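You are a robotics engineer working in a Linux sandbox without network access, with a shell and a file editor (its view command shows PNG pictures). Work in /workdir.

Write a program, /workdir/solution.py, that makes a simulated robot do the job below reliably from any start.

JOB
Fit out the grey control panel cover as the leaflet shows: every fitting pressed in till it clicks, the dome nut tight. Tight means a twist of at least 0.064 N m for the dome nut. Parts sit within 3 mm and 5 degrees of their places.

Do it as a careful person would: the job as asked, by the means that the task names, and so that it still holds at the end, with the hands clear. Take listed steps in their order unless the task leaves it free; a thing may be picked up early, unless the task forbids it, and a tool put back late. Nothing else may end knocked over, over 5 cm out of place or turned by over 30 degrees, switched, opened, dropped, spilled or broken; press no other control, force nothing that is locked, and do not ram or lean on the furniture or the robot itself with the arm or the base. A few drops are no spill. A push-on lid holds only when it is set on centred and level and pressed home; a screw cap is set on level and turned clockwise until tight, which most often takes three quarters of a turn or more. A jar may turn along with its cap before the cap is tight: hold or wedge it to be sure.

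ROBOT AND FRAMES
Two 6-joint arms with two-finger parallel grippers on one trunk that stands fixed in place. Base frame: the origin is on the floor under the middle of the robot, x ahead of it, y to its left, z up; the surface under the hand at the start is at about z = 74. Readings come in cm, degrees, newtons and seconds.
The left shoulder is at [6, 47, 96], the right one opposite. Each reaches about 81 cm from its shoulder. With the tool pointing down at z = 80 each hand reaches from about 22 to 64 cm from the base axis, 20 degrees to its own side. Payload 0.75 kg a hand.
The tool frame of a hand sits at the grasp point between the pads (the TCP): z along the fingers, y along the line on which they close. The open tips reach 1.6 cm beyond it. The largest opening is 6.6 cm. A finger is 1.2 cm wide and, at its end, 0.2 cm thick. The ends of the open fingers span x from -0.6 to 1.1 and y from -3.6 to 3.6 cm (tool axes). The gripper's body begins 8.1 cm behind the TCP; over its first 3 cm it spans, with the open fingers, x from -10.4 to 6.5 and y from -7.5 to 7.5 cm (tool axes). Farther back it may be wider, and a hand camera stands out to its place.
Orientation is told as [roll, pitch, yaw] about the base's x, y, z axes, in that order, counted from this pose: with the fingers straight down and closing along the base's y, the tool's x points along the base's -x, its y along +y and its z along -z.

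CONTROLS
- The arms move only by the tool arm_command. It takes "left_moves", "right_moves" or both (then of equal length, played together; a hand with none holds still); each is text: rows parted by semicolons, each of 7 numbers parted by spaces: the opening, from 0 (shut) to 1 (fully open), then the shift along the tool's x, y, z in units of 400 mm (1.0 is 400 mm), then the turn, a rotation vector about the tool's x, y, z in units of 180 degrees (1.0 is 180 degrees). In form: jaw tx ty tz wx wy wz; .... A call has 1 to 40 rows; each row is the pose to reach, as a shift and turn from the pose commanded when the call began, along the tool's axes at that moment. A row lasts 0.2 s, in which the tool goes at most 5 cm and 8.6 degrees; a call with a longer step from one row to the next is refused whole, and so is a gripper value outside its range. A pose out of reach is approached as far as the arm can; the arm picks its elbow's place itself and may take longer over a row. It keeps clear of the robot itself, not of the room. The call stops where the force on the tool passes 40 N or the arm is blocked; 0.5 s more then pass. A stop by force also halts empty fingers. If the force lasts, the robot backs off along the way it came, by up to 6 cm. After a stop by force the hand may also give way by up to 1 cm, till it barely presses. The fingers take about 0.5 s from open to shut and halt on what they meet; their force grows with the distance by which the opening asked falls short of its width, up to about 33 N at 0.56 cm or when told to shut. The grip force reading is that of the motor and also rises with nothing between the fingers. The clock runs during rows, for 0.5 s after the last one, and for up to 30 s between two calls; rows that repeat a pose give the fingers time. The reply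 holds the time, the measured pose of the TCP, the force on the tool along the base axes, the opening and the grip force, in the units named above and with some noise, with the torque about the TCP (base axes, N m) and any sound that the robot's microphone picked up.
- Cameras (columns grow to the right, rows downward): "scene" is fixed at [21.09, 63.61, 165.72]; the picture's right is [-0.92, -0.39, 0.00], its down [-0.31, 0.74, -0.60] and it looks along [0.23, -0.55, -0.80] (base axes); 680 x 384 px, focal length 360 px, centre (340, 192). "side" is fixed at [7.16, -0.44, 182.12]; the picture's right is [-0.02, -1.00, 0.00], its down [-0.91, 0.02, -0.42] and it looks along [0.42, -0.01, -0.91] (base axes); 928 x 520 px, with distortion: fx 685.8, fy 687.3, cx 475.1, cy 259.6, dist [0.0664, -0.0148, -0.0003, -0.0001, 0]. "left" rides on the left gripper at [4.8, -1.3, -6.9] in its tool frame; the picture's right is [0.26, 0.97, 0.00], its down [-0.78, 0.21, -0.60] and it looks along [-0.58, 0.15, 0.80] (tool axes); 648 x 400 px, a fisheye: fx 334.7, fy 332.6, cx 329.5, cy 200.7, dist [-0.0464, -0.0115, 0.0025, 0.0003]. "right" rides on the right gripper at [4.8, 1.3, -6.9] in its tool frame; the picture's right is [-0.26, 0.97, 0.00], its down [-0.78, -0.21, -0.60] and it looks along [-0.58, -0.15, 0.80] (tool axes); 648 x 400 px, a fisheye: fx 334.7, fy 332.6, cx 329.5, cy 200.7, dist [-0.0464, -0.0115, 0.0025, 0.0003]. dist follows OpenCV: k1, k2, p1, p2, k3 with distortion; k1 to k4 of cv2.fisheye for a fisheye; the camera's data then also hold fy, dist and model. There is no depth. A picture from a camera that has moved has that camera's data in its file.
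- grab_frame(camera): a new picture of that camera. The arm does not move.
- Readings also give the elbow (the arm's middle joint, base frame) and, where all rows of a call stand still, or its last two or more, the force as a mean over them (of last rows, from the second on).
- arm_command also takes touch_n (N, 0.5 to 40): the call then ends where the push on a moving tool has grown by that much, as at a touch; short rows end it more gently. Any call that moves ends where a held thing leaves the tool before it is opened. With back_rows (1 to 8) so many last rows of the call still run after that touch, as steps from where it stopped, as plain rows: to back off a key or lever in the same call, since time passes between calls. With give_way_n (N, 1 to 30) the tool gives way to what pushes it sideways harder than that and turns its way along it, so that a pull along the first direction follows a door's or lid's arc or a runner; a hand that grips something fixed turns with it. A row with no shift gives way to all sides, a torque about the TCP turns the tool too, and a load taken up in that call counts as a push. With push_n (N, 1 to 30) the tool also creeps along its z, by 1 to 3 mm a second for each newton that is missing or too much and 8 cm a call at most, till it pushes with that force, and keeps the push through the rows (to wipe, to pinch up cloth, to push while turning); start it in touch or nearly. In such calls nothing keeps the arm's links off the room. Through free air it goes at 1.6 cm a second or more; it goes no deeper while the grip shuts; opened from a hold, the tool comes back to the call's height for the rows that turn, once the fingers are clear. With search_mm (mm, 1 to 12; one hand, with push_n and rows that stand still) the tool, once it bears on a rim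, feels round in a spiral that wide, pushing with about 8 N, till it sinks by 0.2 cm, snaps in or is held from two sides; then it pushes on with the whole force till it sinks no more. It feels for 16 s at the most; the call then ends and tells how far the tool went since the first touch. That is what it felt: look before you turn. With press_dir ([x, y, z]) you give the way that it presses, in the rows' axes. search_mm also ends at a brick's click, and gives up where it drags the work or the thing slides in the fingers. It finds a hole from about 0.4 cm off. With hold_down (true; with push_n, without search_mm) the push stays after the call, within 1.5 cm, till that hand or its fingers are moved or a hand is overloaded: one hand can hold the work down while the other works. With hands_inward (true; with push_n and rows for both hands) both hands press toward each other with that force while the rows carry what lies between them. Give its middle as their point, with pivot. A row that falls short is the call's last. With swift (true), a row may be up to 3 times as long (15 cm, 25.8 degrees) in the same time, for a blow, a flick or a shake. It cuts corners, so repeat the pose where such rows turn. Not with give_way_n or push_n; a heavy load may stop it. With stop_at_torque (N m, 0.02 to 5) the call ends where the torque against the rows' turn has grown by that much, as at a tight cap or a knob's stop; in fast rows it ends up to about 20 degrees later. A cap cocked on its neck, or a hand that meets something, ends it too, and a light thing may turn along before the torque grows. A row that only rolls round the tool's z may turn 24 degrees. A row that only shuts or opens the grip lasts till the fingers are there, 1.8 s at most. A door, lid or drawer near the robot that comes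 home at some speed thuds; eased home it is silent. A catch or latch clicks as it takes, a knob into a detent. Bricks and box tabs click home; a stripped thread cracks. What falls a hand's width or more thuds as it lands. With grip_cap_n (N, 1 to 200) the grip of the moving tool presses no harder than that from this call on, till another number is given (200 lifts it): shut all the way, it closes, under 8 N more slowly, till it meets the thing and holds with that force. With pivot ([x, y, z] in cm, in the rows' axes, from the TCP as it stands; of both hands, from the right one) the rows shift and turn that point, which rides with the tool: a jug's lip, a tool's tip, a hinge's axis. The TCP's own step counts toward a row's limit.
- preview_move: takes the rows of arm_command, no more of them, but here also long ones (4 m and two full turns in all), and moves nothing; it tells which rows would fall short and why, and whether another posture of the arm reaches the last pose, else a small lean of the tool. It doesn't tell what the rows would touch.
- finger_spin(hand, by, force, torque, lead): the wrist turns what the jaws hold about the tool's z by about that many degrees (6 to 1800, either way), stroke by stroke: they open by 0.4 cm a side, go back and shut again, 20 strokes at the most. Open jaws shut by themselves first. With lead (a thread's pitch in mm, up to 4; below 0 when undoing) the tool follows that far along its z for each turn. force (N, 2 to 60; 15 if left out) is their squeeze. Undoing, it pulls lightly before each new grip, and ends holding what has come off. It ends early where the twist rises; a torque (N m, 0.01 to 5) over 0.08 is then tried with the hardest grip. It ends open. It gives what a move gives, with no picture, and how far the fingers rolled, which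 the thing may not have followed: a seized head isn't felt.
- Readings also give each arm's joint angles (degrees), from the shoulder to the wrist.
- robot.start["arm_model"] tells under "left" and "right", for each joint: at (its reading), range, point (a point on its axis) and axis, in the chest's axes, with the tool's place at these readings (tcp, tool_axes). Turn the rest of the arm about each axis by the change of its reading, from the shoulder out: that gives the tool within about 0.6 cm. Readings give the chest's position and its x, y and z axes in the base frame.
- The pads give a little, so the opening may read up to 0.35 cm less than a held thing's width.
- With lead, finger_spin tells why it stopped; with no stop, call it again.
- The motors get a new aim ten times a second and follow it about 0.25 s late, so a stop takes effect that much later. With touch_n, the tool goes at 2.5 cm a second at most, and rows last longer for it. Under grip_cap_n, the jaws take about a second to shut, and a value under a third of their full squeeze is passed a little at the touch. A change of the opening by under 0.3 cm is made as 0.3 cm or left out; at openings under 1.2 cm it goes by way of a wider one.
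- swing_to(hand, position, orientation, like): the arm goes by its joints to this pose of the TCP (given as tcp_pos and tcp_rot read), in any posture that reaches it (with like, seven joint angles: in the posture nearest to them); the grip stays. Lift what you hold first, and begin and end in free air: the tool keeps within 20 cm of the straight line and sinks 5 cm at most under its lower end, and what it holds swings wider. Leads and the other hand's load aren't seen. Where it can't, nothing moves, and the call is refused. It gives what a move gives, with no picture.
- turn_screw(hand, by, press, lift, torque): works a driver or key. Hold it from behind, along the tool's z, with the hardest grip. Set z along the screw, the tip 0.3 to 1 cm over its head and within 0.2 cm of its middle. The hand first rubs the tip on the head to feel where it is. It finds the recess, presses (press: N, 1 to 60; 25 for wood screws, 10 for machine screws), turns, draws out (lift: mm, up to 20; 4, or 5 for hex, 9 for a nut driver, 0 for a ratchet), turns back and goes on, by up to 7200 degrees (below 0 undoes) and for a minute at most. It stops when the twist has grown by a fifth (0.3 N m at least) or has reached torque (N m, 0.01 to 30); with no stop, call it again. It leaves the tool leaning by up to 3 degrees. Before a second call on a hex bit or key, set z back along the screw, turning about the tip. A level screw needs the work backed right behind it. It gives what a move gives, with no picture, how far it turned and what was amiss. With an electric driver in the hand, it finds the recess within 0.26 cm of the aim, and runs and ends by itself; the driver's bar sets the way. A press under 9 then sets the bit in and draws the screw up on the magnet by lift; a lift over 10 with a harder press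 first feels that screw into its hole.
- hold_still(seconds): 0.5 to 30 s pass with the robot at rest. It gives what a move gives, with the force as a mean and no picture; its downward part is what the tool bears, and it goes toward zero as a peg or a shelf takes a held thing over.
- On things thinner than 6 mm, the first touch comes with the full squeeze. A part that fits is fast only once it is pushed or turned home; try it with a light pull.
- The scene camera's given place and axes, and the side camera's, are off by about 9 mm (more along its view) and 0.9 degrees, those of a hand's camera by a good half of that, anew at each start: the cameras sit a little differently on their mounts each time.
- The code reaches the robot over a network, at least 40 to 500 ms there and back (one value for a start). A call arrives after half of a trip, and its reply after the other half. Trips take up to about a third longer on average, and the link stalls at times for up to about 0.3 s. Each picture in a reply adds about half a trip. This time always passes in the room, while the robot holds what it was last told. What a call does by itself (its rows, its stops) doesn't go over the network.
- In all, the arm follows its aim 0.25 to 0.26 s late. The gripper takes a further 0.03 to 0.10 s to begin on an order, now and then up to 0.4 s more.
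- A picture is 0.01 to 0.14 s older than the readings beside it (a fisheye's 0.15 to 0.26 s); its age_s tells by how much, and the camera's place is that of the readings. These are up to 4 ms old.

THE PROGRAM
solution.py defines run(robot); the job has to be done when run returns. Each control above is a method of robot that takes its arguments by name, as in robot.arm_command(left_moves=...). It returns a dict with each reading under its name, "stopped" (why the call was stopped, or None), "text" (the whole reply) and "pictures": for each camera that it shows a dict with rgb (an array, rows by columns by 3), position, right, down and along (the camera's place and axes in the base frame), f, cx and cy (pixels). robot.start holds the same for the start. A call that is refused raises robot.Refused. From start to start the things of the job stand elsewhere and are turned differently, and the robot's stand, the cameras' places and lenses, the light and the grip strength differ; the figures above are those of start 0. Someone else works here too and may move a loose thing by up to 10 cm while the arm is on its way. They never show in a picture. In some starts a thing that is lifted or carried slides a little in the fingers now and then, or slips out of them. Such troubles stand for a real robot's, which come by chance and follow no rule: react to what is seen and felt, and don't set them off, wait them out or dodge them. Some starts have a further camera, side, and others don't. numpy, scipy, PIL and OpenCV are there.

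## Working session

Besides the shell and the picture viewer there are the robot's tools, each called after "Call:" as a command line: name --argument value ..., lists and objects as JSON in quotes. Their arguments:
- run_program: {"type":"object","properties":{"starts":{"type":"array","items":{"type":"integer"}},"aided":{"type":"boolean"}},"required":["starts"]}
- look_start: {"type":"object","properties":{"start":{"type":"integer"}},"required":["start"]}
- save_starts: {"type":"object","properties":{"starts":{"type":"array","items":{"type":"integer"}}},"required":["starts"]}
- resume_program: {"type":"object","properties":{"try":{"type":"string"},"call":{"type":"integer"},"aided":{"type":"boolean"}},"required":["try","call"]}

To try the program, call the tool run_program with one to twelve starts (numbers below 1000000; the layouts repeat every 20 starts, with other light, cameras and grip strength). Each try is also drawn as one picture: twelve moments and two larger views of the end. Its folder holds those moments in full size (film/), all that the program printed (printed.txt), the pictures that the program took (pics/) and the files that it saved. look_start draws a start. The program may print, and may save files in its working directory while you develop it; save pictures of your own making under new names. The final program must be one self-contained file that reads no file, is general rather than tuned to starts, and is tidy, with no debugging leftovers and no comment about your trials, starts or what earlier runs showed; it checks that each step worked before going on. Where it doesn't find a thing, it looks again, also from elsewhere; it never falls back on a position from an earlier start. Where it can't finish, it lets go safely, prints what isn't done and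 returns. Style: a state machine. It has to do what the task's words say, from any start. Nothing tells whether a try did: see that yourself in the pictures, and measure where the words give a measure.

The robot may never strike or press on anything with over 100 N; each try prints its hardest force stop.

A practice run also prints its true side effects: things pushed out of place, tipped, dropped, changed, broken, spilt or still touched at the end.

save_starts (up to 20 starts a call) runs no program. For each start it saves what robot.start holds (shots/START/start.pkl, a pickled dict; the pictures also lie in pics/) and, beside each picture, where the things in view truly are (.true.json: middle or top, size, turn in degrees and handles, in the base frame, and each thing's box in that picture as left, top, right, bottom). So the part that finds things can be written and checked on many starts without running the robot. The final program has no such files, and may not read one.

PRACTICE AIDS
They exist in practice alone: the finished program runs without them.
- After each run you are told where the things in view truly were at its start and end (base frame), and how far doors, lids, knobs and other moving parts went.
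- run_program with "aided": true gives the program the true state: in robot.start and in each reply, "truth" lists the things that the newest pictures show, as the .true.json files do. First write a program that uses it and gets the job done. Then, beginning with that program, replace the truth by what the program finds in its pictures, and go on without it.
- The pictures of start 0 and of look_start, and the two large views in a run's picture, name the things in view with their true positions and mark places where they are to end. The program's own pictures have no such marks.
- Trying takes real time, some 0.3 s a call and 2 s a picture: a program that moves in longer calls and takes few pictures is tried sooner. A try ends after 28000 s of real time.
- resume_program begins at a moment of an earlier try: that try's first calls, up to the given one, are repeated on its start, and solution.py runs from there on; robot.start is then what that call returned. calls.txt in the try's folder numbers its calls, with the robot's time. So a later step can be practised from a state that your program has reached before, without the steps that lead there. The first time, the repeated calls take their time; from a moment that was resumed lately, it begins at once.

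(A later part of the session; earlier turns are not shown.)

Call:
run_program --starts '[320,321,322,324,325,327,328,330,331,333,335,337]' --aided false

```text
start 320: the program ran to its end; ended at 1323 s after 618 calls; force stops 0; side effects: none; picture: runs/059_start320/film.png
truly, at the start (base frame, cm): stop collar middle [51.7, -39.4, 76.2], turned -89.0 degrees; display bezel middle [58.4, 46.4, 76.2], turned -90.0 degrees; vent grille middle [58.4, 35.9, 76.2], turned -90.0 degrees; vent grille middle [59.4, -27.0, 76.2], turned -89.0 degrees; lamp lens middle [52.3, -25.6, 76.4], turned -89.0 degrees; lamp lens middle [51.3, 34.5, 76.4], turned -90.0 degrees; lamp lens middle [51.4, 40.0, 76.4], turned -90.0 degrees; push key middle [46.0, 35.5, 76.2], turned -90.0 degrees; push key middle [47.1, -26.8, 76.2], turned -89.0 degrees; rubber grommet middle [51.4, 47.0, 76.2], turned -90.0 degrees; rubber grommet middle [52.5, -31.6, 76.2], turned -89.0 degrees; cable gland middle [45.7, 42.0, 76.5], turned -90.0 degrees; push rivet middle [41.0, 35.0, 76.0], turned -90.0 degrees; push rivet middle [40.9, 40.0, 76.0], turned -90.0 degrees; push rivet middle [42.0, -26.4, 76.0], turned -89.0 degrees; push rivet middle [42.2, -31.4, 76.0], turned -89.0 degrees
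truly, at the end (base frame, cm): stop collar middle [48.2, -4.0, 79.2], turned -86.0 degrees; display bezel middle [58.8, 5.0, 79.2], turned -90.0 degrees; vent grille middle [58.8, 14.5, 79.2], turned -90.0 degrees; vent grille middle [58.8, -4.5, 79.2], turned -90.0 degrees; lamp lens middle [52.8, 9.5, 79.4], turned -11.0 degrees; lamp lens middle [52.8, 5.0, 79.4], turned -120.0 degrees; lamp lens middle [52.8, 0.5, 79.4], turned -124.0 degrees; push key middle [47.2, 7.6, 79.2], turned -90.0 degrees; push key middle [47.2, 2.4, 79.3], turned -90.0 degrees; rubber grommet middle [53.4, 18.5, 79.3], turned -121.0 degrees; rubber grommet middle [53.4, -8.5, 79.3], turned -72.0 degrees; cable gland middle [48.2, 14.0, 79.5], turned -90.0 degrees; push rivet middle [61.2, 19.8, 79.1], turned -100.0 degrees; push rivet middle [45.6, 19.8, 79.1], turned -110.0 degrees; push rivet middle [61.2, -9.8, 79.1], turned -60.0 degrees; push rivet middle [45.6, -9.8, 79.1], turned -70.0 degrees
The red lamp isn't where it was; looking for it.
The gland has sprung out; pressing it in again.
The gland has sprung out; pressing it in again.
All fittings are in and the dome nut is tight.

start 321: the program ran to its end; ended at 1046 s after 578 calls; force stops 2, the hardest at 40 N; side effects: none; picture: runs/059_start321/film.png
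truly, at the start (base frame, cm): stop collar middle [47.5, -37.2, 76.2], turned -98.0 degrees; display bezel middle [50.0, 46.8, 76.2], turned -79.0 degrees; vent grille middle [52.0, 36.5, 76.2], turned -79.0 degrees; vent grille middle [57.2, -26.3, 76.2], turned -98.0 degrees; lamp lens middle [50.5, -23.8, 76.4], turned -98.0 degrees; lamp lens middle [45.5, 33.6, 76.4], turned -79.0 degrees; lamp lens middle [44.4, 39.0, 76.4], turned -79.0 degrees; push key middle [40.1, 33.6, 76.2], turned -79.0 degrees; push key middle [45.1, -24.0, 76.2], turned -98.0 degrees; rubber grommet middle [43.0, 45.9, 76.2], turned -79.0 degrees; rubber grommet middle [49.6, -29.7, 76.2], turned -98.0 degrees; cable gland middle [38.4, 39.9, 76.5], turned -79.0 degrees; push rivet middle [35.3, 32.1, 76.0], turned -79.0 degrees; push rivet middle [34.1, 36.9, 76.0], turned -79.0 degrees; push rivet middle [40.2, -22.8, 76.0], turned -98.0 degrees; push rivet middle [39.5, -27.7, 76.0], turned -98.0 degrees
truly, at the end (base frame, cm): stop collar middle [48.2, -4.0, 79.2], turned -85.0 degrees; display bezel middle [58.8, 5.0, 79.2], turned -90.0 degrees; vent grille middle [58.8, 14.5, 79.2], turned -90.0 degrees; vent grille middle [58.8, -4.5, 79.2], turned -91.0 degrees; lamp lens middle [52.8, 9.5, 79.4], turned -50.0 degrees; lamp lens middle [52.8, 5.0, 79.4], turned -100.0 degrees; lamp lens middle [52.8, 0.5, 79.4], turned -86.0 degrees; push key middle [47.2, 7.6, 79.2], turned -90.0 degrees; push key middle [47.2, 2.4, 79.2], turned -90.0 degrees; rubber grommet middle [53.4, 18.5, 79.3], turned -100.0 degrees; rubber grommet middle [53.3, -8.5, 79.3], turned -74.0 degrees; cable gland middle [48.2, 14.0, 79.5], turned -90.0 degrees; push rivet middle [61.2, 19.8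, 79.1], turned -79.0 degrees; push rivet middle [45.6, 19.8, 79.1], turned -90.0 degrees; push rivet middle [61.1, -9.8, 79.1], turned -79.0 degrees; push rivet middle [45.5, -9.8, 79.1], turned -91.0 degrees
The gland has sprung out; pressing it in again.
All fittings are in and the dome nut is tight.

start 322: the program ran to its end; ended at 1170 s after 552 calls; force stops 3, the hardest at 40 N; side effects: none; picture: runs/059_start322/film.png
truly, at the start (base frame, cm): stop collar middle [54.1, -33.5, 76.2], turned -91.0 degrees; display bezel middle [55.1, 43.2, 76.2], turned -88.0 degrees; vent grille middle [55.5, 32.7, 76.2], turned -88.0 degrees; vent grille middle [62.2, -21.4, 76.2], turned -91.0 degrees; lamp lens middle [55.3, -19.8, 76.4], turned -91.0 degrees; lamp lens middle [48.5, 31.0, 76.4], turned -88.0 degrees; lamp lens middle [48.3, 36.5, 76.4], turned -88.0 degrees; push key middle [43.2, 31.8, 76.2], turned -88.0 degrees; push key middle [49.9, -20.8, 76.2], turned -91.0 degrees; rubber grommet middle [48.0, 43.5, 76.2], turned -88.0 degrees; rubber grommet middle [55.2, -25.8, 76.2], turned -91.0 degrees; cable gland middle [42.5, 38.3, 76.5], turned -88.0 degrees; push rivet middle [38.2, 31.1, 76.0], turned -88.0 degrees; push rivet middle [37.8, 36.1, 76.0], turned -88.0 degrees; push rivet middle [45.0, -20.2, 76.0], turned -91.0 degrees; push rivet middle [44.9, -25.2, 76.0], turned -91.0 degrees
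truly, at the end (base frame, cm): stop collar middle [48.0, -4.1, 79.2], turned -82.0 degrees; display bezel middle [58.6, 4.9, 79.2], turned -90.0 degrees; vent grille middle [58.6, 14.4, 79.2], turned -90.0 degrees; vent grille middle [58.6, -4.6, 79.2], turned -91.0 degrees; lamp lens middle [52.6, 9.4, 79.4], turned -39.0 degrees; lamp lens middle [52.6, 4.9, 79.4], turned -110.0 degrees; lamp lens middle [52.6, 0.4, 79.4], turned -100.0 degrees; push key middle [47.0, 7.5, 79.2], turned -90.0 degrees; push key middle [47.0, 2.3, 79.2], turned -90.0 degrees; rubber grommet middle [53.2, 18.4, 79.3], turned -94.0 degrees; rubber grommet middle [53.2, -8.6, 79.3], turned -78.0 degrees; cable gland middle [48.0, 13.9, 79.5], turned -90.0 degrees; push rivet middle [61.0, 19.7, 79.1], turned -90.0 degrees; push rivet middle [45.4, 19.7, 79.1], turned -100.0 degrees; push rivet middle [61.0, -9.9, 79.1], turned -79.0 degrees; push rivet middle [45.4, -9.9, 79.1], turned -80.0 degrees
The window isn't in the hand; looking for it.
Not fitted: window.

start 324: the program ran to its end; ended at 1068 s after 577 calls; force stops 1, the hardest at 41 N; side effects: none; picture: runs/059_start324/film.png
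truly, at the start (base frame, cm): stop collar middle [50.2, -37.4, 76.2], turned -80.0 degrees; display bezel middle [48.1, 43.9, 76.2], turned -77.0 degrees; vent grille middle [50.4, 33.7, 76.2], turned -77.0 degrees; vent grille middle [55.9, -24.0, 76.2], turned -80.0 degrees; lamp lens middle [48.7, -23.8, 76.4], turned -80.0 degrees; lamp lens middle [43.9, 30.6, 76.4], turned -77.0 degrees; lamp lens middle [42.7, 36.0, 76.4], turned -77.0 degrees; push key middle [38.6, 30.4, 76.2], turned -77.0 degrees; push key middle [43.7, -25.7, 76.2], turned -80.0 degrees; rubber grommet middle [41.2, 42.8, 76.2], turned -77.0 degrees; rubber grommet middle [49.8, -29.7, 76.2], turned -80.0 degrees; cable gland middle [36.7, 36.7, 76.5], turned -77.0 degrees; push rivet middle [33.8, 28.8, 76.0], turned -77.0 degrees; push rivet middle [32.5, 33.7, 76.0], turned -77.0 degrees; push rivet middle [38.7, -26.1, 76.0], turned -80.0 degrees; push rivet middle [39.6, -31.1, 76.0], turned -80.0 degrees
truly, at the end (base frame, cm): stop collar middle [48.2, -4.0, 79.2], turned -85.0 degrees; display bezel middle [58.8, 5.0, 79.2], turned -90.0 degrees; vent grille middle [58.8, 14.5, 79.2], turned -90.0 degrees; vent grille middle [58.8, -4.5, 79.2], turned -90.0 degrees; lamp lens middle [52.8, 9.5, 79.4], turned -29.0 degrees; lamp lens middle [52.8, 5.0, 79.4], turned -88.0 degrees; lamp lens middle [52.8, 0.5, 79.4], turned -129.0 degrees; push key middle [47.2, 7.6, 79.2], turned -90.0 degrees; push key middle [47.2, 2.3, 79.2], turned -90.0 degrees; rubber grommet middle [53.4, 18.5, 79.3], turned -97.0 degrees; rubber grommet middle [53.3, -8.5, 79.3], turned -64.0 degrees; cable gland middle [48.2, 14.0, 79.6], turned -90.0 degrees; push rivet middle [61.2, 19.8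, 79.1], turned -40.0 degrees; push rivet middle [45.6, 19.8, 79.1], turned -89.0 degrees; push rivet middle [61.1, -9.8, 79.1], turned -58.0 degrees; push rivet middle [45.5, -9.8, 79.1], turned -60.0 degrees
All fittings are in and the dome nut is tight.

start 325: the program ran to its end; ended at 1128 s after 564 calls; force stops 0; side effects: none; picture: runs/059_start325/film.png
truly, at the start (base frame, cm): stop collar middle [41.7, -37.7, 76.2], turned -109.0 degrees; display bezel middle [54.0, 42.9, 76.2], turned -86.0 degrees; vent grille middle [54.7, 32.5, 76.2], turned -86.0 degrees; vent grille middle [53.2, -28.7, 76.2], turned -109.0 degrees; lamp lens middle [47.1, -25.0, 76.4], turned -109.0 degrees; lamp lens middle [47.8, 30.5, 76.4], turned -86.0 degrees; lamp lens middle [47.4, 36.0, 76.4], turned -86.0 degrees; push key middle [42.5, 31.1, 76.2], turned -86.0 degrees; push key middle [41.7, -24.3, 76.2], turned -109.0 degrees; rubber grommet middle [47.0, 43.0, 76.2], turned -86.0 degrees; rubber grommet middle [45.1, -30.7, 76.2], turned -109.0 degrees; cable gland middle [41.6, 37.6, 76.5], turned -86.0 degrees; push rivet middle [37.5, 30.3, 76.0], turned -86.0 degrees; push rivet middle [37.0, 35.2, 76.0], turned -86.0 degrees; push rivet middle [37.2, -22.2, 76.0], turned -109.0 degrees; push rivet middle [35.6, -26.9, 76.0], turned -109.0 degrees
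truly, at the end (base frame, cm): stop collar middle [48.1, -4.0, 79.2], turned -90.0 degrees; display bezel middle [58.7, 5.0, 79.2], turned -90.0 degrees; vent grille middle [58.7, 14.5, 79.2], turned -90.0 degrees; vent grille middle [58.7, -4.5, 79.2], turned -90.0 degrees; lamp lens middle [52.7, 9.5, 79.4], turned -60.0 degrees; lamp lens middle [52.7, 5.0, 79.4], turned -109.0 degrees; lamp lens middle [52.7, 0.5, 79.4], turned -101.0 degrees; push key middle [47.1, 7.7, 79.2], turned -90.0 degrees; push key middle [47.1, 2.4, 79.2], turned -90.0 degrees; rubber grommet middle [53.3, 18.5, 79.3], turned -106.0 degrees; rubber grommet middle [53.3, -8.5, 79.3], turned -85.0 degrees; cable gland middle [48.0, 14.1, 79.5], turned -90.0 degrees; push rivet middle [61.1, 19.8, 79.1], turned -110.0 degrees; push rivet middle [45.5, 19.8, 79.1], turned -100.0 degrees; push rivet middle [61.1, -9.8, 79.1], turned -89.0 degrees; push rivet middle [45.5, -9.8, 79.1], turned -99.0 degrees
The nut isn't where it was; looking for it.
The gland has sprung out; pressing it in again.
All fittings are in and the dome nut is tight.

start 327: the program ran to its end; ended at 1202 s after 582 calls; force stops 0; side effects: none; picture: runs/059_start327/film.png
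truly, at the start (base frame, cm): stop collar middle [59.8, -36.8, 76.2], turned -93.0 degrees; display bezel middle [59.3, 42.1, 76.2], turned -92.0 degrees; vent grille middle [59.0, 31.6, 76.2], turned -92.0 degrees; vent grille middle [68.5, -25.1, 76.2], turned -93.0 degrees; lamp lens middle [61.6, -23.2, 76.4], turned -93.0 degrees; lamp lens middle [51.9, 30.3, 76.4], turned -92.0 degrees; lamp lens middle [52.1, 35.8, 76.4], turned -92.0 degrees; push key middle [46.7, 31.4, 76.2], turned -92.0 degrees; push key middle [56.2, -23.9, 76.2], turned -93.0 degrees; rubber grommet middle [52.3, 42.8, 76.2], turned -92.0 degrees; rubber grommet middle [61.2, -29.2, 76.2], turned -93.0 degrees; cable gland middle [46.5, 38.0, 76.5], turned -92.0 degrees; push rivet middle [41.7, 31.1, 76.0], turned -92.0 degrees; push rivet middle [41.6, 36.1, 76.0], turned -92.0 degrees; push rivet middle [51.2, -23.1, 76.0], turned -93.0 degrees; push rivet middle [51.0, -28.1, 76.0], turned -93.0 degrees
truly, at the end (base frame, cm): stop collar middle [48.1, -4.0, 79.2], turned -88.0 degrees; display bezel middle [58.7, 5.0, 79.2], turned -90.0 degrees; vent grille middle [58.7, 14.5, 79.2], turned -90.0 degrees; vent grille middle [58.7, -4.5, 79.2], turned -91.0 degrees; lamp lens middle [52.7, 9.5, 79.4], turned -37.0 degrees; lamp lens middle [52.7, 5.0, 79.4], turned -110.0 degrees; lamp lens middle [52.7, 0.5, 79.4], turned -130.0 degrees; push key middle [47.1, 7.6, 79.2], turned -90.0 degrees; push key middle [47.1, 2.5, 79.2], turned -90.0 degrees; rubber grommet middle [53.4, 18.5, 79.3], turned -119.0 degrees; rubber grommet middle [53.3, -8.5, 79.3], turned -75.0 degrees; cable gland middle [48.1, 14.0, 79.6], turned -90.0 degrees; push rivet middle [61.2, 19.8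, 79.1], turned -100.0 degrees; push rivet middle [45.6, 19.8, 79.1], turned -110.0 degrees; push rivet middle [61.1, -9.8, 79.1], turned -79.0 degrees; push rivet middle [45.5, -9.8, 79.1], turned -69.0 degrees
All fittings are in and the dome nut is tight.

start 328: the program ran to its end; ended at 1139 s after 600 calls; force stops 0; side effects: none; picture: runs/059_start328/film.png
truly, at the start (base frame, cm): stop collar middle [55.9, -39.2, 76.2], turned -79.0 degrees; display bezel middle [63.9, 45.3, 76.2], turned -87.0 degrees; vent grille middle [64.5, 34.8, 76.2], turned -87.0 degrees; vent grille middle [61.4, -25.7, 76.2], turned -79.0 degrees; lamp lens middle [54.3, -25.5, 76.4], turned -79.0 degrees; lamp lens middle [57.6, 32.9, 76.4], turned -87.0 degrees; lamp lens middle [57.3, 38.4, 76.4], turned -87.0 degrees; push key middle [52.3, 33.6, 76.2], turned -87.0 degrees; push key middle [49.3, -27.5, 76.2], turned -79.0 degrees; rubber grommet middle [56.9, 45.4, 76.2], turned -87.0 degrees; rubber grommet middle [55.4, -31.4, 76.2], turned -79.0 degrees; cable gland middle [51.5, 40.1, 76.5], turned -87.0 degrees; push rivet middle [47.3, 32.8, 76.0], turned -87.0 degrees; push rivet middle [46.8, 37.8, 76.0], turned -87.0 degrees; push rivet middle [44.2, -28.0, 76.0], turned -79.0 degrees; push rivet middle [45.2, -32.9, 76.0], turned -79.0 degrees
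truly, at the end (base frame, cm): stop collar middle [48.2, -4.0, 79.2], turned -85.0 degrees; display bezel middle [58.8, 5.0, 79.2], turned -90.0 degrees; vent grille middle [58.8, 14.5, 79.2], turned -90.0 degrees; vent grille middle [58.8, -4.5, 79.2], turned -90.0 degrees; lamp lens middle [52.8, 9.5, 79.4], turned -20.0 degrees; lamp lens middle [52.8, 5.0, 79.4], turned -110.0 degrees; lamp lens middle [52.8, 0.5, 79.4], turned -120.0 degrees; push key middle [47.2, 7.6, 79.2], turned -90.0 degrees; push key middle [47.2, 2.4, 79.3], turned -90.0 degrees; rubber grommet middle [53.4, 18.5, 79.3], turned -108.0 degrees; rubber grommet middle [53.4, -8.5, 79.3], turned -73.0 degrees; cable gland middle [48.2, 14.0, 79.5], turned -88.0 degrees; push rivet middle [61.2, 19.8, 79.1], turned -90.0 degrees; push rivet middle [45.6, 19.8, 79.1], turned -110.0 degrees; push rivet middle [61.2, -9.8, 79.1], turned -45.0 degrees; push rivet middle [45.6, -9.8, 79.1], turned -60.0 degrees
The gland has sprung out; pressing it in again.
All fittings are in and the dome nut is tight.

start 330: the program ran to its end; ended at 1053 s after 544 calls; force stops 1, the hardest at 40 N; side effects: none; picture: runs/059_start330/film.png
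truly, at the start (base frame, cm): stop collar middle [62.7, -39.1, 76.2], turned -91.0 degrees; display bezel middle [51.1, 50.6, 76.2], turned -65.0 degrees; vent grille middle [55.7, 41.1, 76.2], turned -65.0 degrees; vent grille middle [70.9, -27.0, 76.2], turned -91.0 degrees; lamp lens middle [63.9, -25.5, 76.4], turned -91.0 degrees; lamp lens middle [50.0, 36.7, 76.4], turned -65.0 degrees; lamp lens middle [47.6, 41.7, 76.4], turned -65.0 degrees; push key middle [44.8, 35.4, 76.2], turned -65.0 degrees; push key middle [58.6, -26.4, 76.2], turned -91.0 degrees; rubber grommet middle [44.6, 48.0, 76.2], turned -65.0 degrees; rubber grommet middle [63.8, -31.5, 76.2], turned -91.0 degrees; cable gland middle [41.6, 41.1, 76.5], turned -65.0 degrees; push rivet middle [40.5, 32.8, 76.0], turned -65.0 degrees; push rivet middle [38.1, 37.2, 76.0], turned -65.0 degrees; push rivet middle [53.6, -25.9, 76.0], turned -91.0 degrees; push rivet middle [53.5, -30.9, 76.0], turned -91.0 degrees
truly, at the end (base frame, cm): stop collar middle [48.1, -3.9, 79.2], turned -83.0 degrees; display bezel middle [58.6, 5.1, 79.2], turned -90.0 degrees; vent grille middle [58.6, 14.6, 79.2], turned -90.0 degrees; vent grille middle [58.6, -4.4, 79.2], turned -91.0 degrees; lamp lens middle [52.6, 9.6, 79.4], turned -30.0 degrees; lamp lens middle [52.6, 5.1, 79.4], turned -90.0 degrees; lamp lens middle [52.6, 0.6, 79.4], turned -120.0 degrees; push key middle [47.0, 7.7, 79.2], turned -90.0 degrees; push key middle [47.0, 2.4, 79.3], turned -90.0 degrees; rubber grommet middle [53.2, 18.6, 79.3], turned -98.0 degrees; rubber grommet middle [53.2, -8.4, 79.3], turned -75.0 degrees; cable gland middle [48.0, 14.1, 79.6], turned -90.0 degrees; push rivet middle [61.0, 19.9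, 79.1], turned -69.0 degrees; push rivet middle [45.4, 19.9, 79.1], turned -79.0 degrees; push rivet middle [61.0, -9.7, 79.1], turned -78.0 degrees; push rivet middle [45.4, -9.7, 79.1], turned -70.0 degrees
All fittings are in and the dome nut is tight.

start 331: the program ran to its end; ended at 1704 s after 702 calls; force stops 0; side effects: none; picture: runs/059_start331/film.png
truly, at the start (base frame, cm): stop collar middle [44.0, -35.3, 76.2], turned -96.0 degrees; display bezel middle [56.0, 44.4, 76.2], turned -106.0 degrees; vent grille middle [53.1, 34.3, 76.2], turned -106.0 degrees; vent grille middle [53.2, -24.0, 76.2], turned -96.0 degrees; lamp lens middle [46.4, -21.8, 76.4], turned -96.0 degrees; lamp lens middle [46.0, 34.7, 76.4], turned -106.0 degrees; lamp lens middle [47.5, 40.0, 76.4], turned -106.0 degrees; push key middle [41.2, 37.2, 76.2], turned -106.0 degrees; push key middle [41.0, -22.3, 76.2], turned -96.0 degrees; rubber grommet middle [49.4, 46.8, 76.2], turned -106.0 degrees; rubber grommet middle [45.8, -27.8, 76.2], turned -96.0 degrees; cable gland middle [42.6, 43.5, 76.5], turned -106.0 degrees; push rivet middle [36.2, 38.1, 76.0], turned -106.0 degrees; push rivet middle [37.4, 42.9, 76.0], turned -106.0 degrees; push rivet middle [36.1, -21.3, 76.0], turned -96.0 degrees; push rivet middle [35.6, -26.3, 76.0], turned -96.0 degrees
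truly, at the end (base frame, cm): stop collar middle [48.2, -4.0, 79.2], turned -85.0 degrees; display bezel middle [58.8, 5.0, 79.2], turned -90.0 degrees; vent grille middle [58.8, 14.5, 79.2], turned -90.0 degrees; vent grille middle [58.8, -4.5, 79.2], turned -90.0 degrees; lamp lens middle [52.8, 9.5, 79.4], turned -50.0 degrees; lamp lens middle [52.8, 5.0, 79.4], turned -130.0 degrees; lamp lens middle [52.8, 0.5, 79.4], turned -14.0 degrees; push key middle [47.2, 7.6, 79.2], turned -90.0 degrees; push key middle [47.2, 2.4, 79.2], turned -90.0 degrees; rubber grommet middle [53.4, 18.5, 79.3], turned -143.0 degrees; rubber grommet middle [53.3, -8.5, 79.3], turned -78.0 degrees; cable gland middle [48.1, 14.0, 79.5], turned -90.0 degrees; push rivet middle [61.2, 19.8, 79.1], turned -81.0 degrees; push rivet middle [45.6, 19.8, 79.1], turned -128.0 degrees; push rivet middle [61.1, -9.8, 79.1], turned -79.0 degrees; push rivet middle [45.5, -9.8, 79.1], turned -90.0 degrees
The green lamp won't go in as it is held; taking it afresh.
The green lamp isn't where it was; looking for it.
The nut isn't where it was; looking for it.
The gland has sprung out; pressing it in again.
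The gland has sprung out; pressing it in again.
All fittings are in and the dome nut is tight.

start 333: the program ran to its end; ended at 1141 s after 575 calls; force stops 1, the hardest at 40 N; side effects: none; picture: runs/059_start333/film.png
truly, at the start (base frame, cm): stop collar middle [55.1, -37.4, 76.2], turned -86.0 degrees; display bezel middle [47.8, 48.3, 76.2], turned -58.0 degrees; vent grille middle [53.3, 39.4, 76.2], turned -58.0 degrees; vent grille middle [62.2, -24.6, 76.2], turned -86.0 degrees; lamp lens middle [55.1, -23.6, 76.4], turned -86.0 degrees; lamp lens middle [48.1, 34.5, 76.4], turned -58.0 degrees; lamp lens middle [45.2, 39.1, 76.4], turned -58.0 degrees; push key middle [43.1, 32.5, 76.2], turned -58.0 degrees; push key middle [49.9, -25.0, 76.2], turned -86.0 degrees; rubber grommet middle [41.6, 45.1, 76.2], turned -58.0 degrees; rubber grommet middle [55.5, -29.6, 76.2], turned -86.0 degrees; cable gland middle [39.3, 37.8, 76.5], turned -58.0 degrees; push rivet middle [39.1, 29.5, 76.0], turned -58.0 degrees; push rivet middle [36.3, 33.6, 76.0], turned -58.0 degrees; push rivet middle [44.8, -24.9, 76.0], turned -86.0 degrees; push rivet middle [45.2, -29.9, 76.0], turned -86.0 degrees
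truly, at the end (base frame, cm): stop collar middle [48.0, -3.9, 79.2], turned -91.0 degrees; display bezel middle [58.6, 5.1, 79.2], turned -90.0 degrees; vent grille middle [58.6, 14.6, 79.2], turned -90.0 degrees; vent grille middle [58.6, -4.4, 79.2], turned -90.0 degrees; lamp lens middle [52.6, 9.6, 79.4], turned -30.0 degrees; lamp lens middle [52.6, 5.1, 79.4], turned -81.0 degrees; lamp lens middle [52.6, 0.6, 79.4], turned -109.0 degrees; push key middle [47.0, 7.7, 79.2], turned -90.0 degrees; push key middle [47.0, 2.4, 79.2], turned -90.0 degrees; rubber grommet middle [53.2, 18.6, 79.3], turned -97.0 degrees; rubber grommet middle [53.2, -8.4, 79.3], turned -73.0 degrees; cable gland middle [48.0, 14.1, 79.6], turned -90.0 degrees; push rivet middle [61.0, 19.9, 79.1], turned -59.0 degrees; push rivet middle [45.4, 19.9, 79.1], turned -70.0 degrees; push rivet middle [61.0, -9.7, 79.1], turned -69.0 degrees; push rivet middle [45.4, -9.7, 79.1], turned -70.0 degrees
The bezel won't go in as it is held; taking it afresh.
All fittings are in and the dome nut is tight.

start 335: the program ran to its end; ended at 1106 s after 547 calls; force stops 0; side effects: none; picture: runs/059_start335/film.png
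truly, at the start (base frame, cm): stop collar middle [45.0, -39.0, 76.2], turned -91.0 degrees; display bezel middle [69.6, 43.7, 76.2], turned -88.0 degrees; vent grille middle [69.9, 33.2, 76.2], turned -88.0 degrees; vent grille middle [53.1, -26.9, 76.2], turned -91.0 degrees; lamp lens middle [46.1, -25.3, 76.4], turned -91.0 degrees; lamp lens middle [63.0, 31.4, 76.4], turned -88.0 degrees; lamp lens middle [62.8, 36.9, 76.4], turned -88.0 degrees; push key middle [57.7, 32.2, 76.2], turned -88.0 degrees; push key middle [40.8, -26.2, 76.2], turned -91.0 degrees; rubber grommet middle [62.5, 43.9, 76.2], turned -88.0 degrees; rubber grommet middle [46.0, -31.3, 76.2], turned -91.0 degrees; cable gland middle [57.0, 38.7, 76.5], turned -88.0 degrees; push rivet middle [52.7, 31.5, 76.0], turned -88.0 degrees; push rivet middle [52.3, 36.5, 76.0], turned -88.0 degrees; push rivet middle [35.8, -25.7, 76.0], turned -91.0 degrees; push rivet middle [35.8, -30.7, 76.0], turned -91.0 degrees
truly, at the end (base frame, cm): stop collar middle [48.2, -4.0, 79.2], turned -90.0 degrees; display bezel middle [58.8, 5.0, 79.2], turned -90.0 degrees; vent grille middle [58.8, 14.5, 79.2], turned -90.0 degrees; vent grille middle [58.8, -4.5, 79.2], turned -91.0 degrees; lamp lens middle [52.8, 9.5, 79.4], turned -40.0 degrees; lamp lens middle [52.8, 5.0, 79.4], turned -110.0 degrees; lamp lens middle [52.8, 0.5, 79.4], turned -120.0 degrees; push key middle [47.2, 7.6, 79.2], turned -90.0 degrees; push key middle [47.2, 2.4, 79.2], turned -90.0 degrees; rubber grommet middle [53.4, 18.5, 79.3], turned -121.0 degrees; rubber grommet middle [53.3, -8.5, 79.3], turned -73.0 degrees; cable gland middle [48.2, 14.0, 79.6], turned -90.0 degrees; push rivet middle [61.2, 19.8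, 79.1], turned -100.0 degrees; push rivet middle [45.6, 19.8, 79.1], turned -110.0 degrees; push rivet middle [61.1, -9.8, 79.1], turned -64.0 degrees; push rivet middle [45.5, -9.8, 79.1], turned -80.0 degrees
All fittings are in and the dome nut is tight.

start 337: the program ran to its end; ended at 1108 s after 579 calls; force stops 0; side effects: none; picture: runs/059_start337/film.png
truly, at the start (base frame, cm): stop collar middle [60.1, -37.4, 76.2], turned -89.0 degrees; display bezel middle [51.9, 45.9, 76.2], turned -103.0 degrees; vent grille middle [49.6, 35.7, 76.2], turned -103.0 degrees; vent grille middle [68.0, -25.1, 76.2], turned -89.0 degrees; lamp lens middle [60.9, -23.7, 76.4], turned -89.0 degrees; lamp lens middle [42.4, 35.7, 76.4], turned -103.0 degrees; lamp lens middle [43.6, 41.1, 76.4], turned -103.0 degrees; push key middle [37.5, 37.9, 76.2], turned -103.0 degrees; push key middle [55.7, -24.8, 76.2], turned -89.0 degrees; rubber grommet middle [45.2, 47.9, 76.2], turned -103.0 degrees; rubber grommet middle [61.0, -29.7, 76.2], turned -89.0 degrees; cable gland middle [38.5, 44.3, 76.5], turned -103.0 degrees; push rivet middle [32.5, 38.5, 76.0], turned -103.0 degrees; push rivet middle [33.4, 43.4, 76.0], turned -103.0 degrees; push rivet middle [50.7, -24.3, 76.0], turned -89.0 degrees; push rivet middle [50.7, -29.3, 76.0], turned -89.0 degrees
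truly, at the end (base frame, cm): stop collar middle [48.2, -4.0, 79.2], turned -88.0 degrees; display bezel middle [58.8, 5.0, 79.2], turned -90.0 degrees; vent grille middle [58.8, 14.5, 79.2], turned -90.0 degrees; vent grille middle [58.8, -4.5, 79.2], turned -90.0 degrees; lamp lens middle [52.8, 9.5, 79.4], turned -30.0 degrees; lamp lens middle [52.8, 5.0, 79.4], turned -129.0 degrees; lamp lens middle [52.8, 0.5, 79.4], turned -164.0 degrees; push key middle [47.2, 7.5, 79.2], turned -90.0 degrees; push key middle [47.2, 2.3, 79.3], turned -91.0 degrees; rubber grommet middle [53.4, 18.5, 79.3], turned -142.0 degrees; rubber grommet middle [53.4, -8.5, 79.3], turned -73.0 degrees; cable gland middle [48.2, 14.0, 79.6], turned -90.0 degrees; push rivet middle [61.2, 19.8, 79.1], turned -70.0 degrees; push rivet middle [45.6, 19.8, 79.1], turned -130.0 degrees; push rivet middle [61.2, -9.8, 79.1], turned -78.0 degrees; push rivet middle [45.6, -9.8, 79.1], turned -70.0 degrees
All fittings are in and the dome nut is tight.
```

```bash
cd /workdir && ls runs/059_start322 runs/059_start322/film | head -40; ls runs/059_start322/pics | tail -14; tail -32 runs/059_start322/calls.txt | cut -c1-150; cat ends.py
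```

```text
runs/059_start322:
calls.txt
film
film.png
pics
printed.txt
solution.py

runs/059_start322/film:
00_0s.png
01_35s.png
02_90s.png
03_132s.png
04_186s.png
05_264s.png
06_413s.png
07_570s.png
08_703s.png
09_825s.png
10_1021s.png
11_1170s.png
586_right.json
586_right.png
590_right.json
590_right.png
593_right.json
593_right.png
596_right.json
596_right.png
599_right.json
599_right.png
603_right.json
603_right.png
606_right.json
606_right.png
521 1041.5 s arm_command
522 1042.5 s arm_command
523 1042.7 s grab_frame
524 1058.2 s arm_command
525 1059.2 s arm_command
526 1059.5 s grab_frame
527 1065.3 s arm_command
528 1066.2 s arm_command
529 1066.5 s grab_frame
530 1080.3 s arm_command
531 1081.2 s arm_command
532 1081.5 s grab_frame
533 1098.4 s arm_command
534 1099.3 s arm_command
535 1099.6 s grab_frame
536 1115.3 s arm_command
537 1116.2 s arm_command
538 1116.5 s grab_frame
539 1122.8 s arm_command
540 1123.7 s arm_command
541 1124.0 s grab_frame
542 1136.4 s arm_command
543 1137.4 s arm_command
544 1137.6 s grab_frame
545 1144.0 s arm_command
546 1145.0 s arm_command
547 1145.2 s grab_frame
548 1157.7 s arm_command
549 1158.9 s arm_command
550 1160.6 s arm_command
551 1163.8 s arm_command
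552 1170.0 s arm_command
import sys,glob,cv2,numpy as np
tiles=[]
for d in sorted(glob.glob('runs/%s_start*'%sys.argv[1])):
    im=cv2.imread(sorted(glob.glob(d+'/film/*.png'))[-1])
    hsv=cv2.cvtColor(im,cv2.COLOR_BGR2HSV)
    h,w=im.shape[:2]
    cx,cy=int(w*0.48),int(h*0.54)
    t=im[cy-int(h*.2):cy+int(h*.2),cx-int(w*.14):cx+int(w*.14)]
    t=cv2.resize(t,(480,390),interpolation=cv2.INTER_CUBIC); cv2.putText(t,d.split('start')[1],(5,25),0,0.8,(0,255,255),2); tiles.append(t)
while len(tiles)%4: tiles.append(tiles[0]*0)
cv2.imwrite('v/a.png',np.vstack([np.hstack(tiles[i:i+4]) for i in range(0,len(tiles),4)])); print(im.shape)
```

View /workdir/runs/059_start322/film.png

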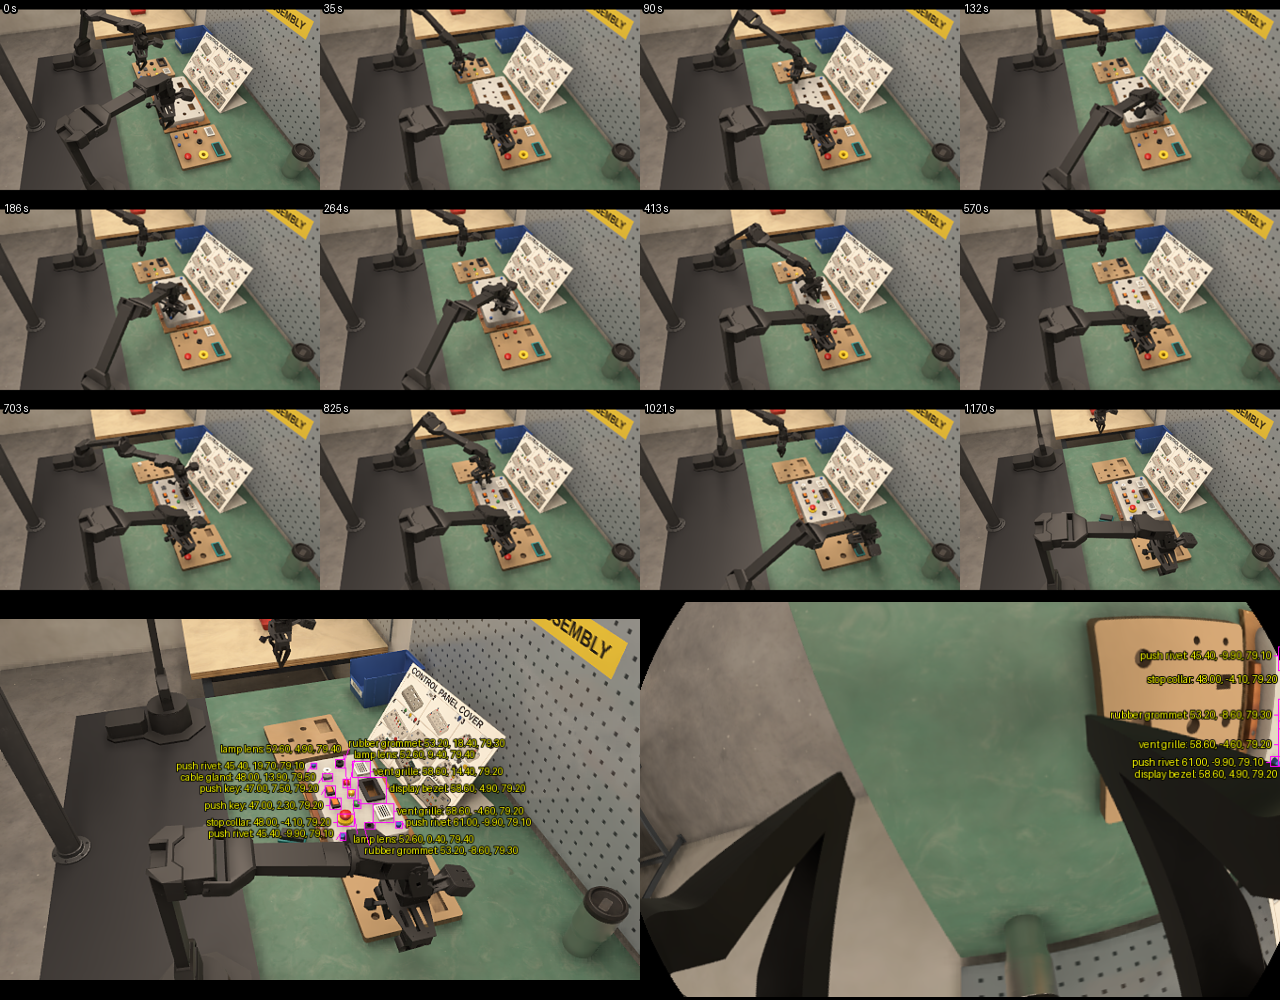

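```bash
cd /workdir && sed -n 505,523p runs/059_start322/calls.txt | cut -c1-150; ls runs/059_start322/pics/*.png | tail -13; cat mont.py; cat runs/059_start322/pics/586_right.json | head -c 900; python3 - <<'EOF'
import cv2,glob,numpy as np
F=sorted(glob.glob('runs/059_start322/pics/*.png'))[-12:]
T=[]
for f in F:
    im=cv2.resize(cv2.imread(f),(432,267),interpolation=cv2.INTER_AREA); cv2.putText(im,f.split('/')[-1][:-4],(5,20),0,0.6,(0,255,255),2); T.append(im)
cv2.imwrite('v/a.png',np.vstack([np.hstack(T[i:i+3]) for i in range(0,12,3)]))
EOF
```

```text
505 997.0 s arm_command
506 1000.6 s arm_command
507 1002.5 s arm_command
508 1004.1 s arm_command
509 1005.5 s arm_command
510 1006.6 s arm_command
511 1008.0 s arm_command
512 1009.9 s arm_command
513 1020.7 s arm_command
514 1021.7 s arm_command
515 1021.9 s grab_frame
516 1023.5 s arm_command
517 1024.6 s arm_command
518 1025.7 s arm_command
519 1027.1 s arm_command
520 1033.1 s arm_command
521 1041.5 s arm_command
522 1042.5 s arm_command
523 1042.7 s grab_frame
runs/059_start322/pics/426_left.png
runs/059_start322/pics/550_right.png
runs/059_start322/pics/557_right.png
runs/059_start322/pics/572_right.png
runs/059_start322/pics/580_right.png
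runs/059_start322/pics/583_right.png
runs/059_start322/pics/586_right.png
runs/059_start322/pics/590_right.png
runs/059_start322/pics/593_right.png
runs/059_start322/pics/596_right.png
runs/059_start322/pics/599_right.png
runs/059_start322/pics/603_right.png
runs/059_start322/pics/606_right.png
import sys,cv2,numpy as np
def mont(files,out,cols=2,scale=1.0):
    ims=[cv2.imread(f) if isinstance(f,str) else f for f in files]
    ims=[cv2.resize(i,None,fx=scale,fy=scale,interpolation=cv2.INTER_CUBIC if scale>1 else cv2.INTER_AREA) for i in ims]
    h=max(i.shape[0] for i in ims); w=max(i.shape[1] for i in ims)
    rows=(len(ims)+cols-1)//cols
    M=np.zeros((h*rows,w*cols,3),np.uint8)
    for k,i in enumerate(ims):
        M[k//cols*h:k//cols*h+i.shape[0],k%cols*w:k%cols*w+i.shape[1]]=i
        if isinstance(files[k],str): cv2.putText(M,files[k].split('/')[-1],(k%cols*w+5,k//cols*h+18),0,0.55,(0,255,255),1)
    cv2.imwrite(out,M)
if __name__=='__main__':
    mont(sys.argv[4:],sys.argv[1],int(sys.argv[2]),float(sys.argv[3]))
{"position": [30.81, -6.32, 99.26], "right": [-0.6779, 0.7324, 0.0633], "down": [0.5153, 0.412, 0.7516], "along": [0.5243, 0.5421, -0.6567], "f": 334.7, "cx": 329.5, "cy": 200.7, "fy": 332.6, "dist": [-0.0464, -0.0115, 0.0025, 0.0003], "model": "fisheye", "age_s": 0.174}
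```

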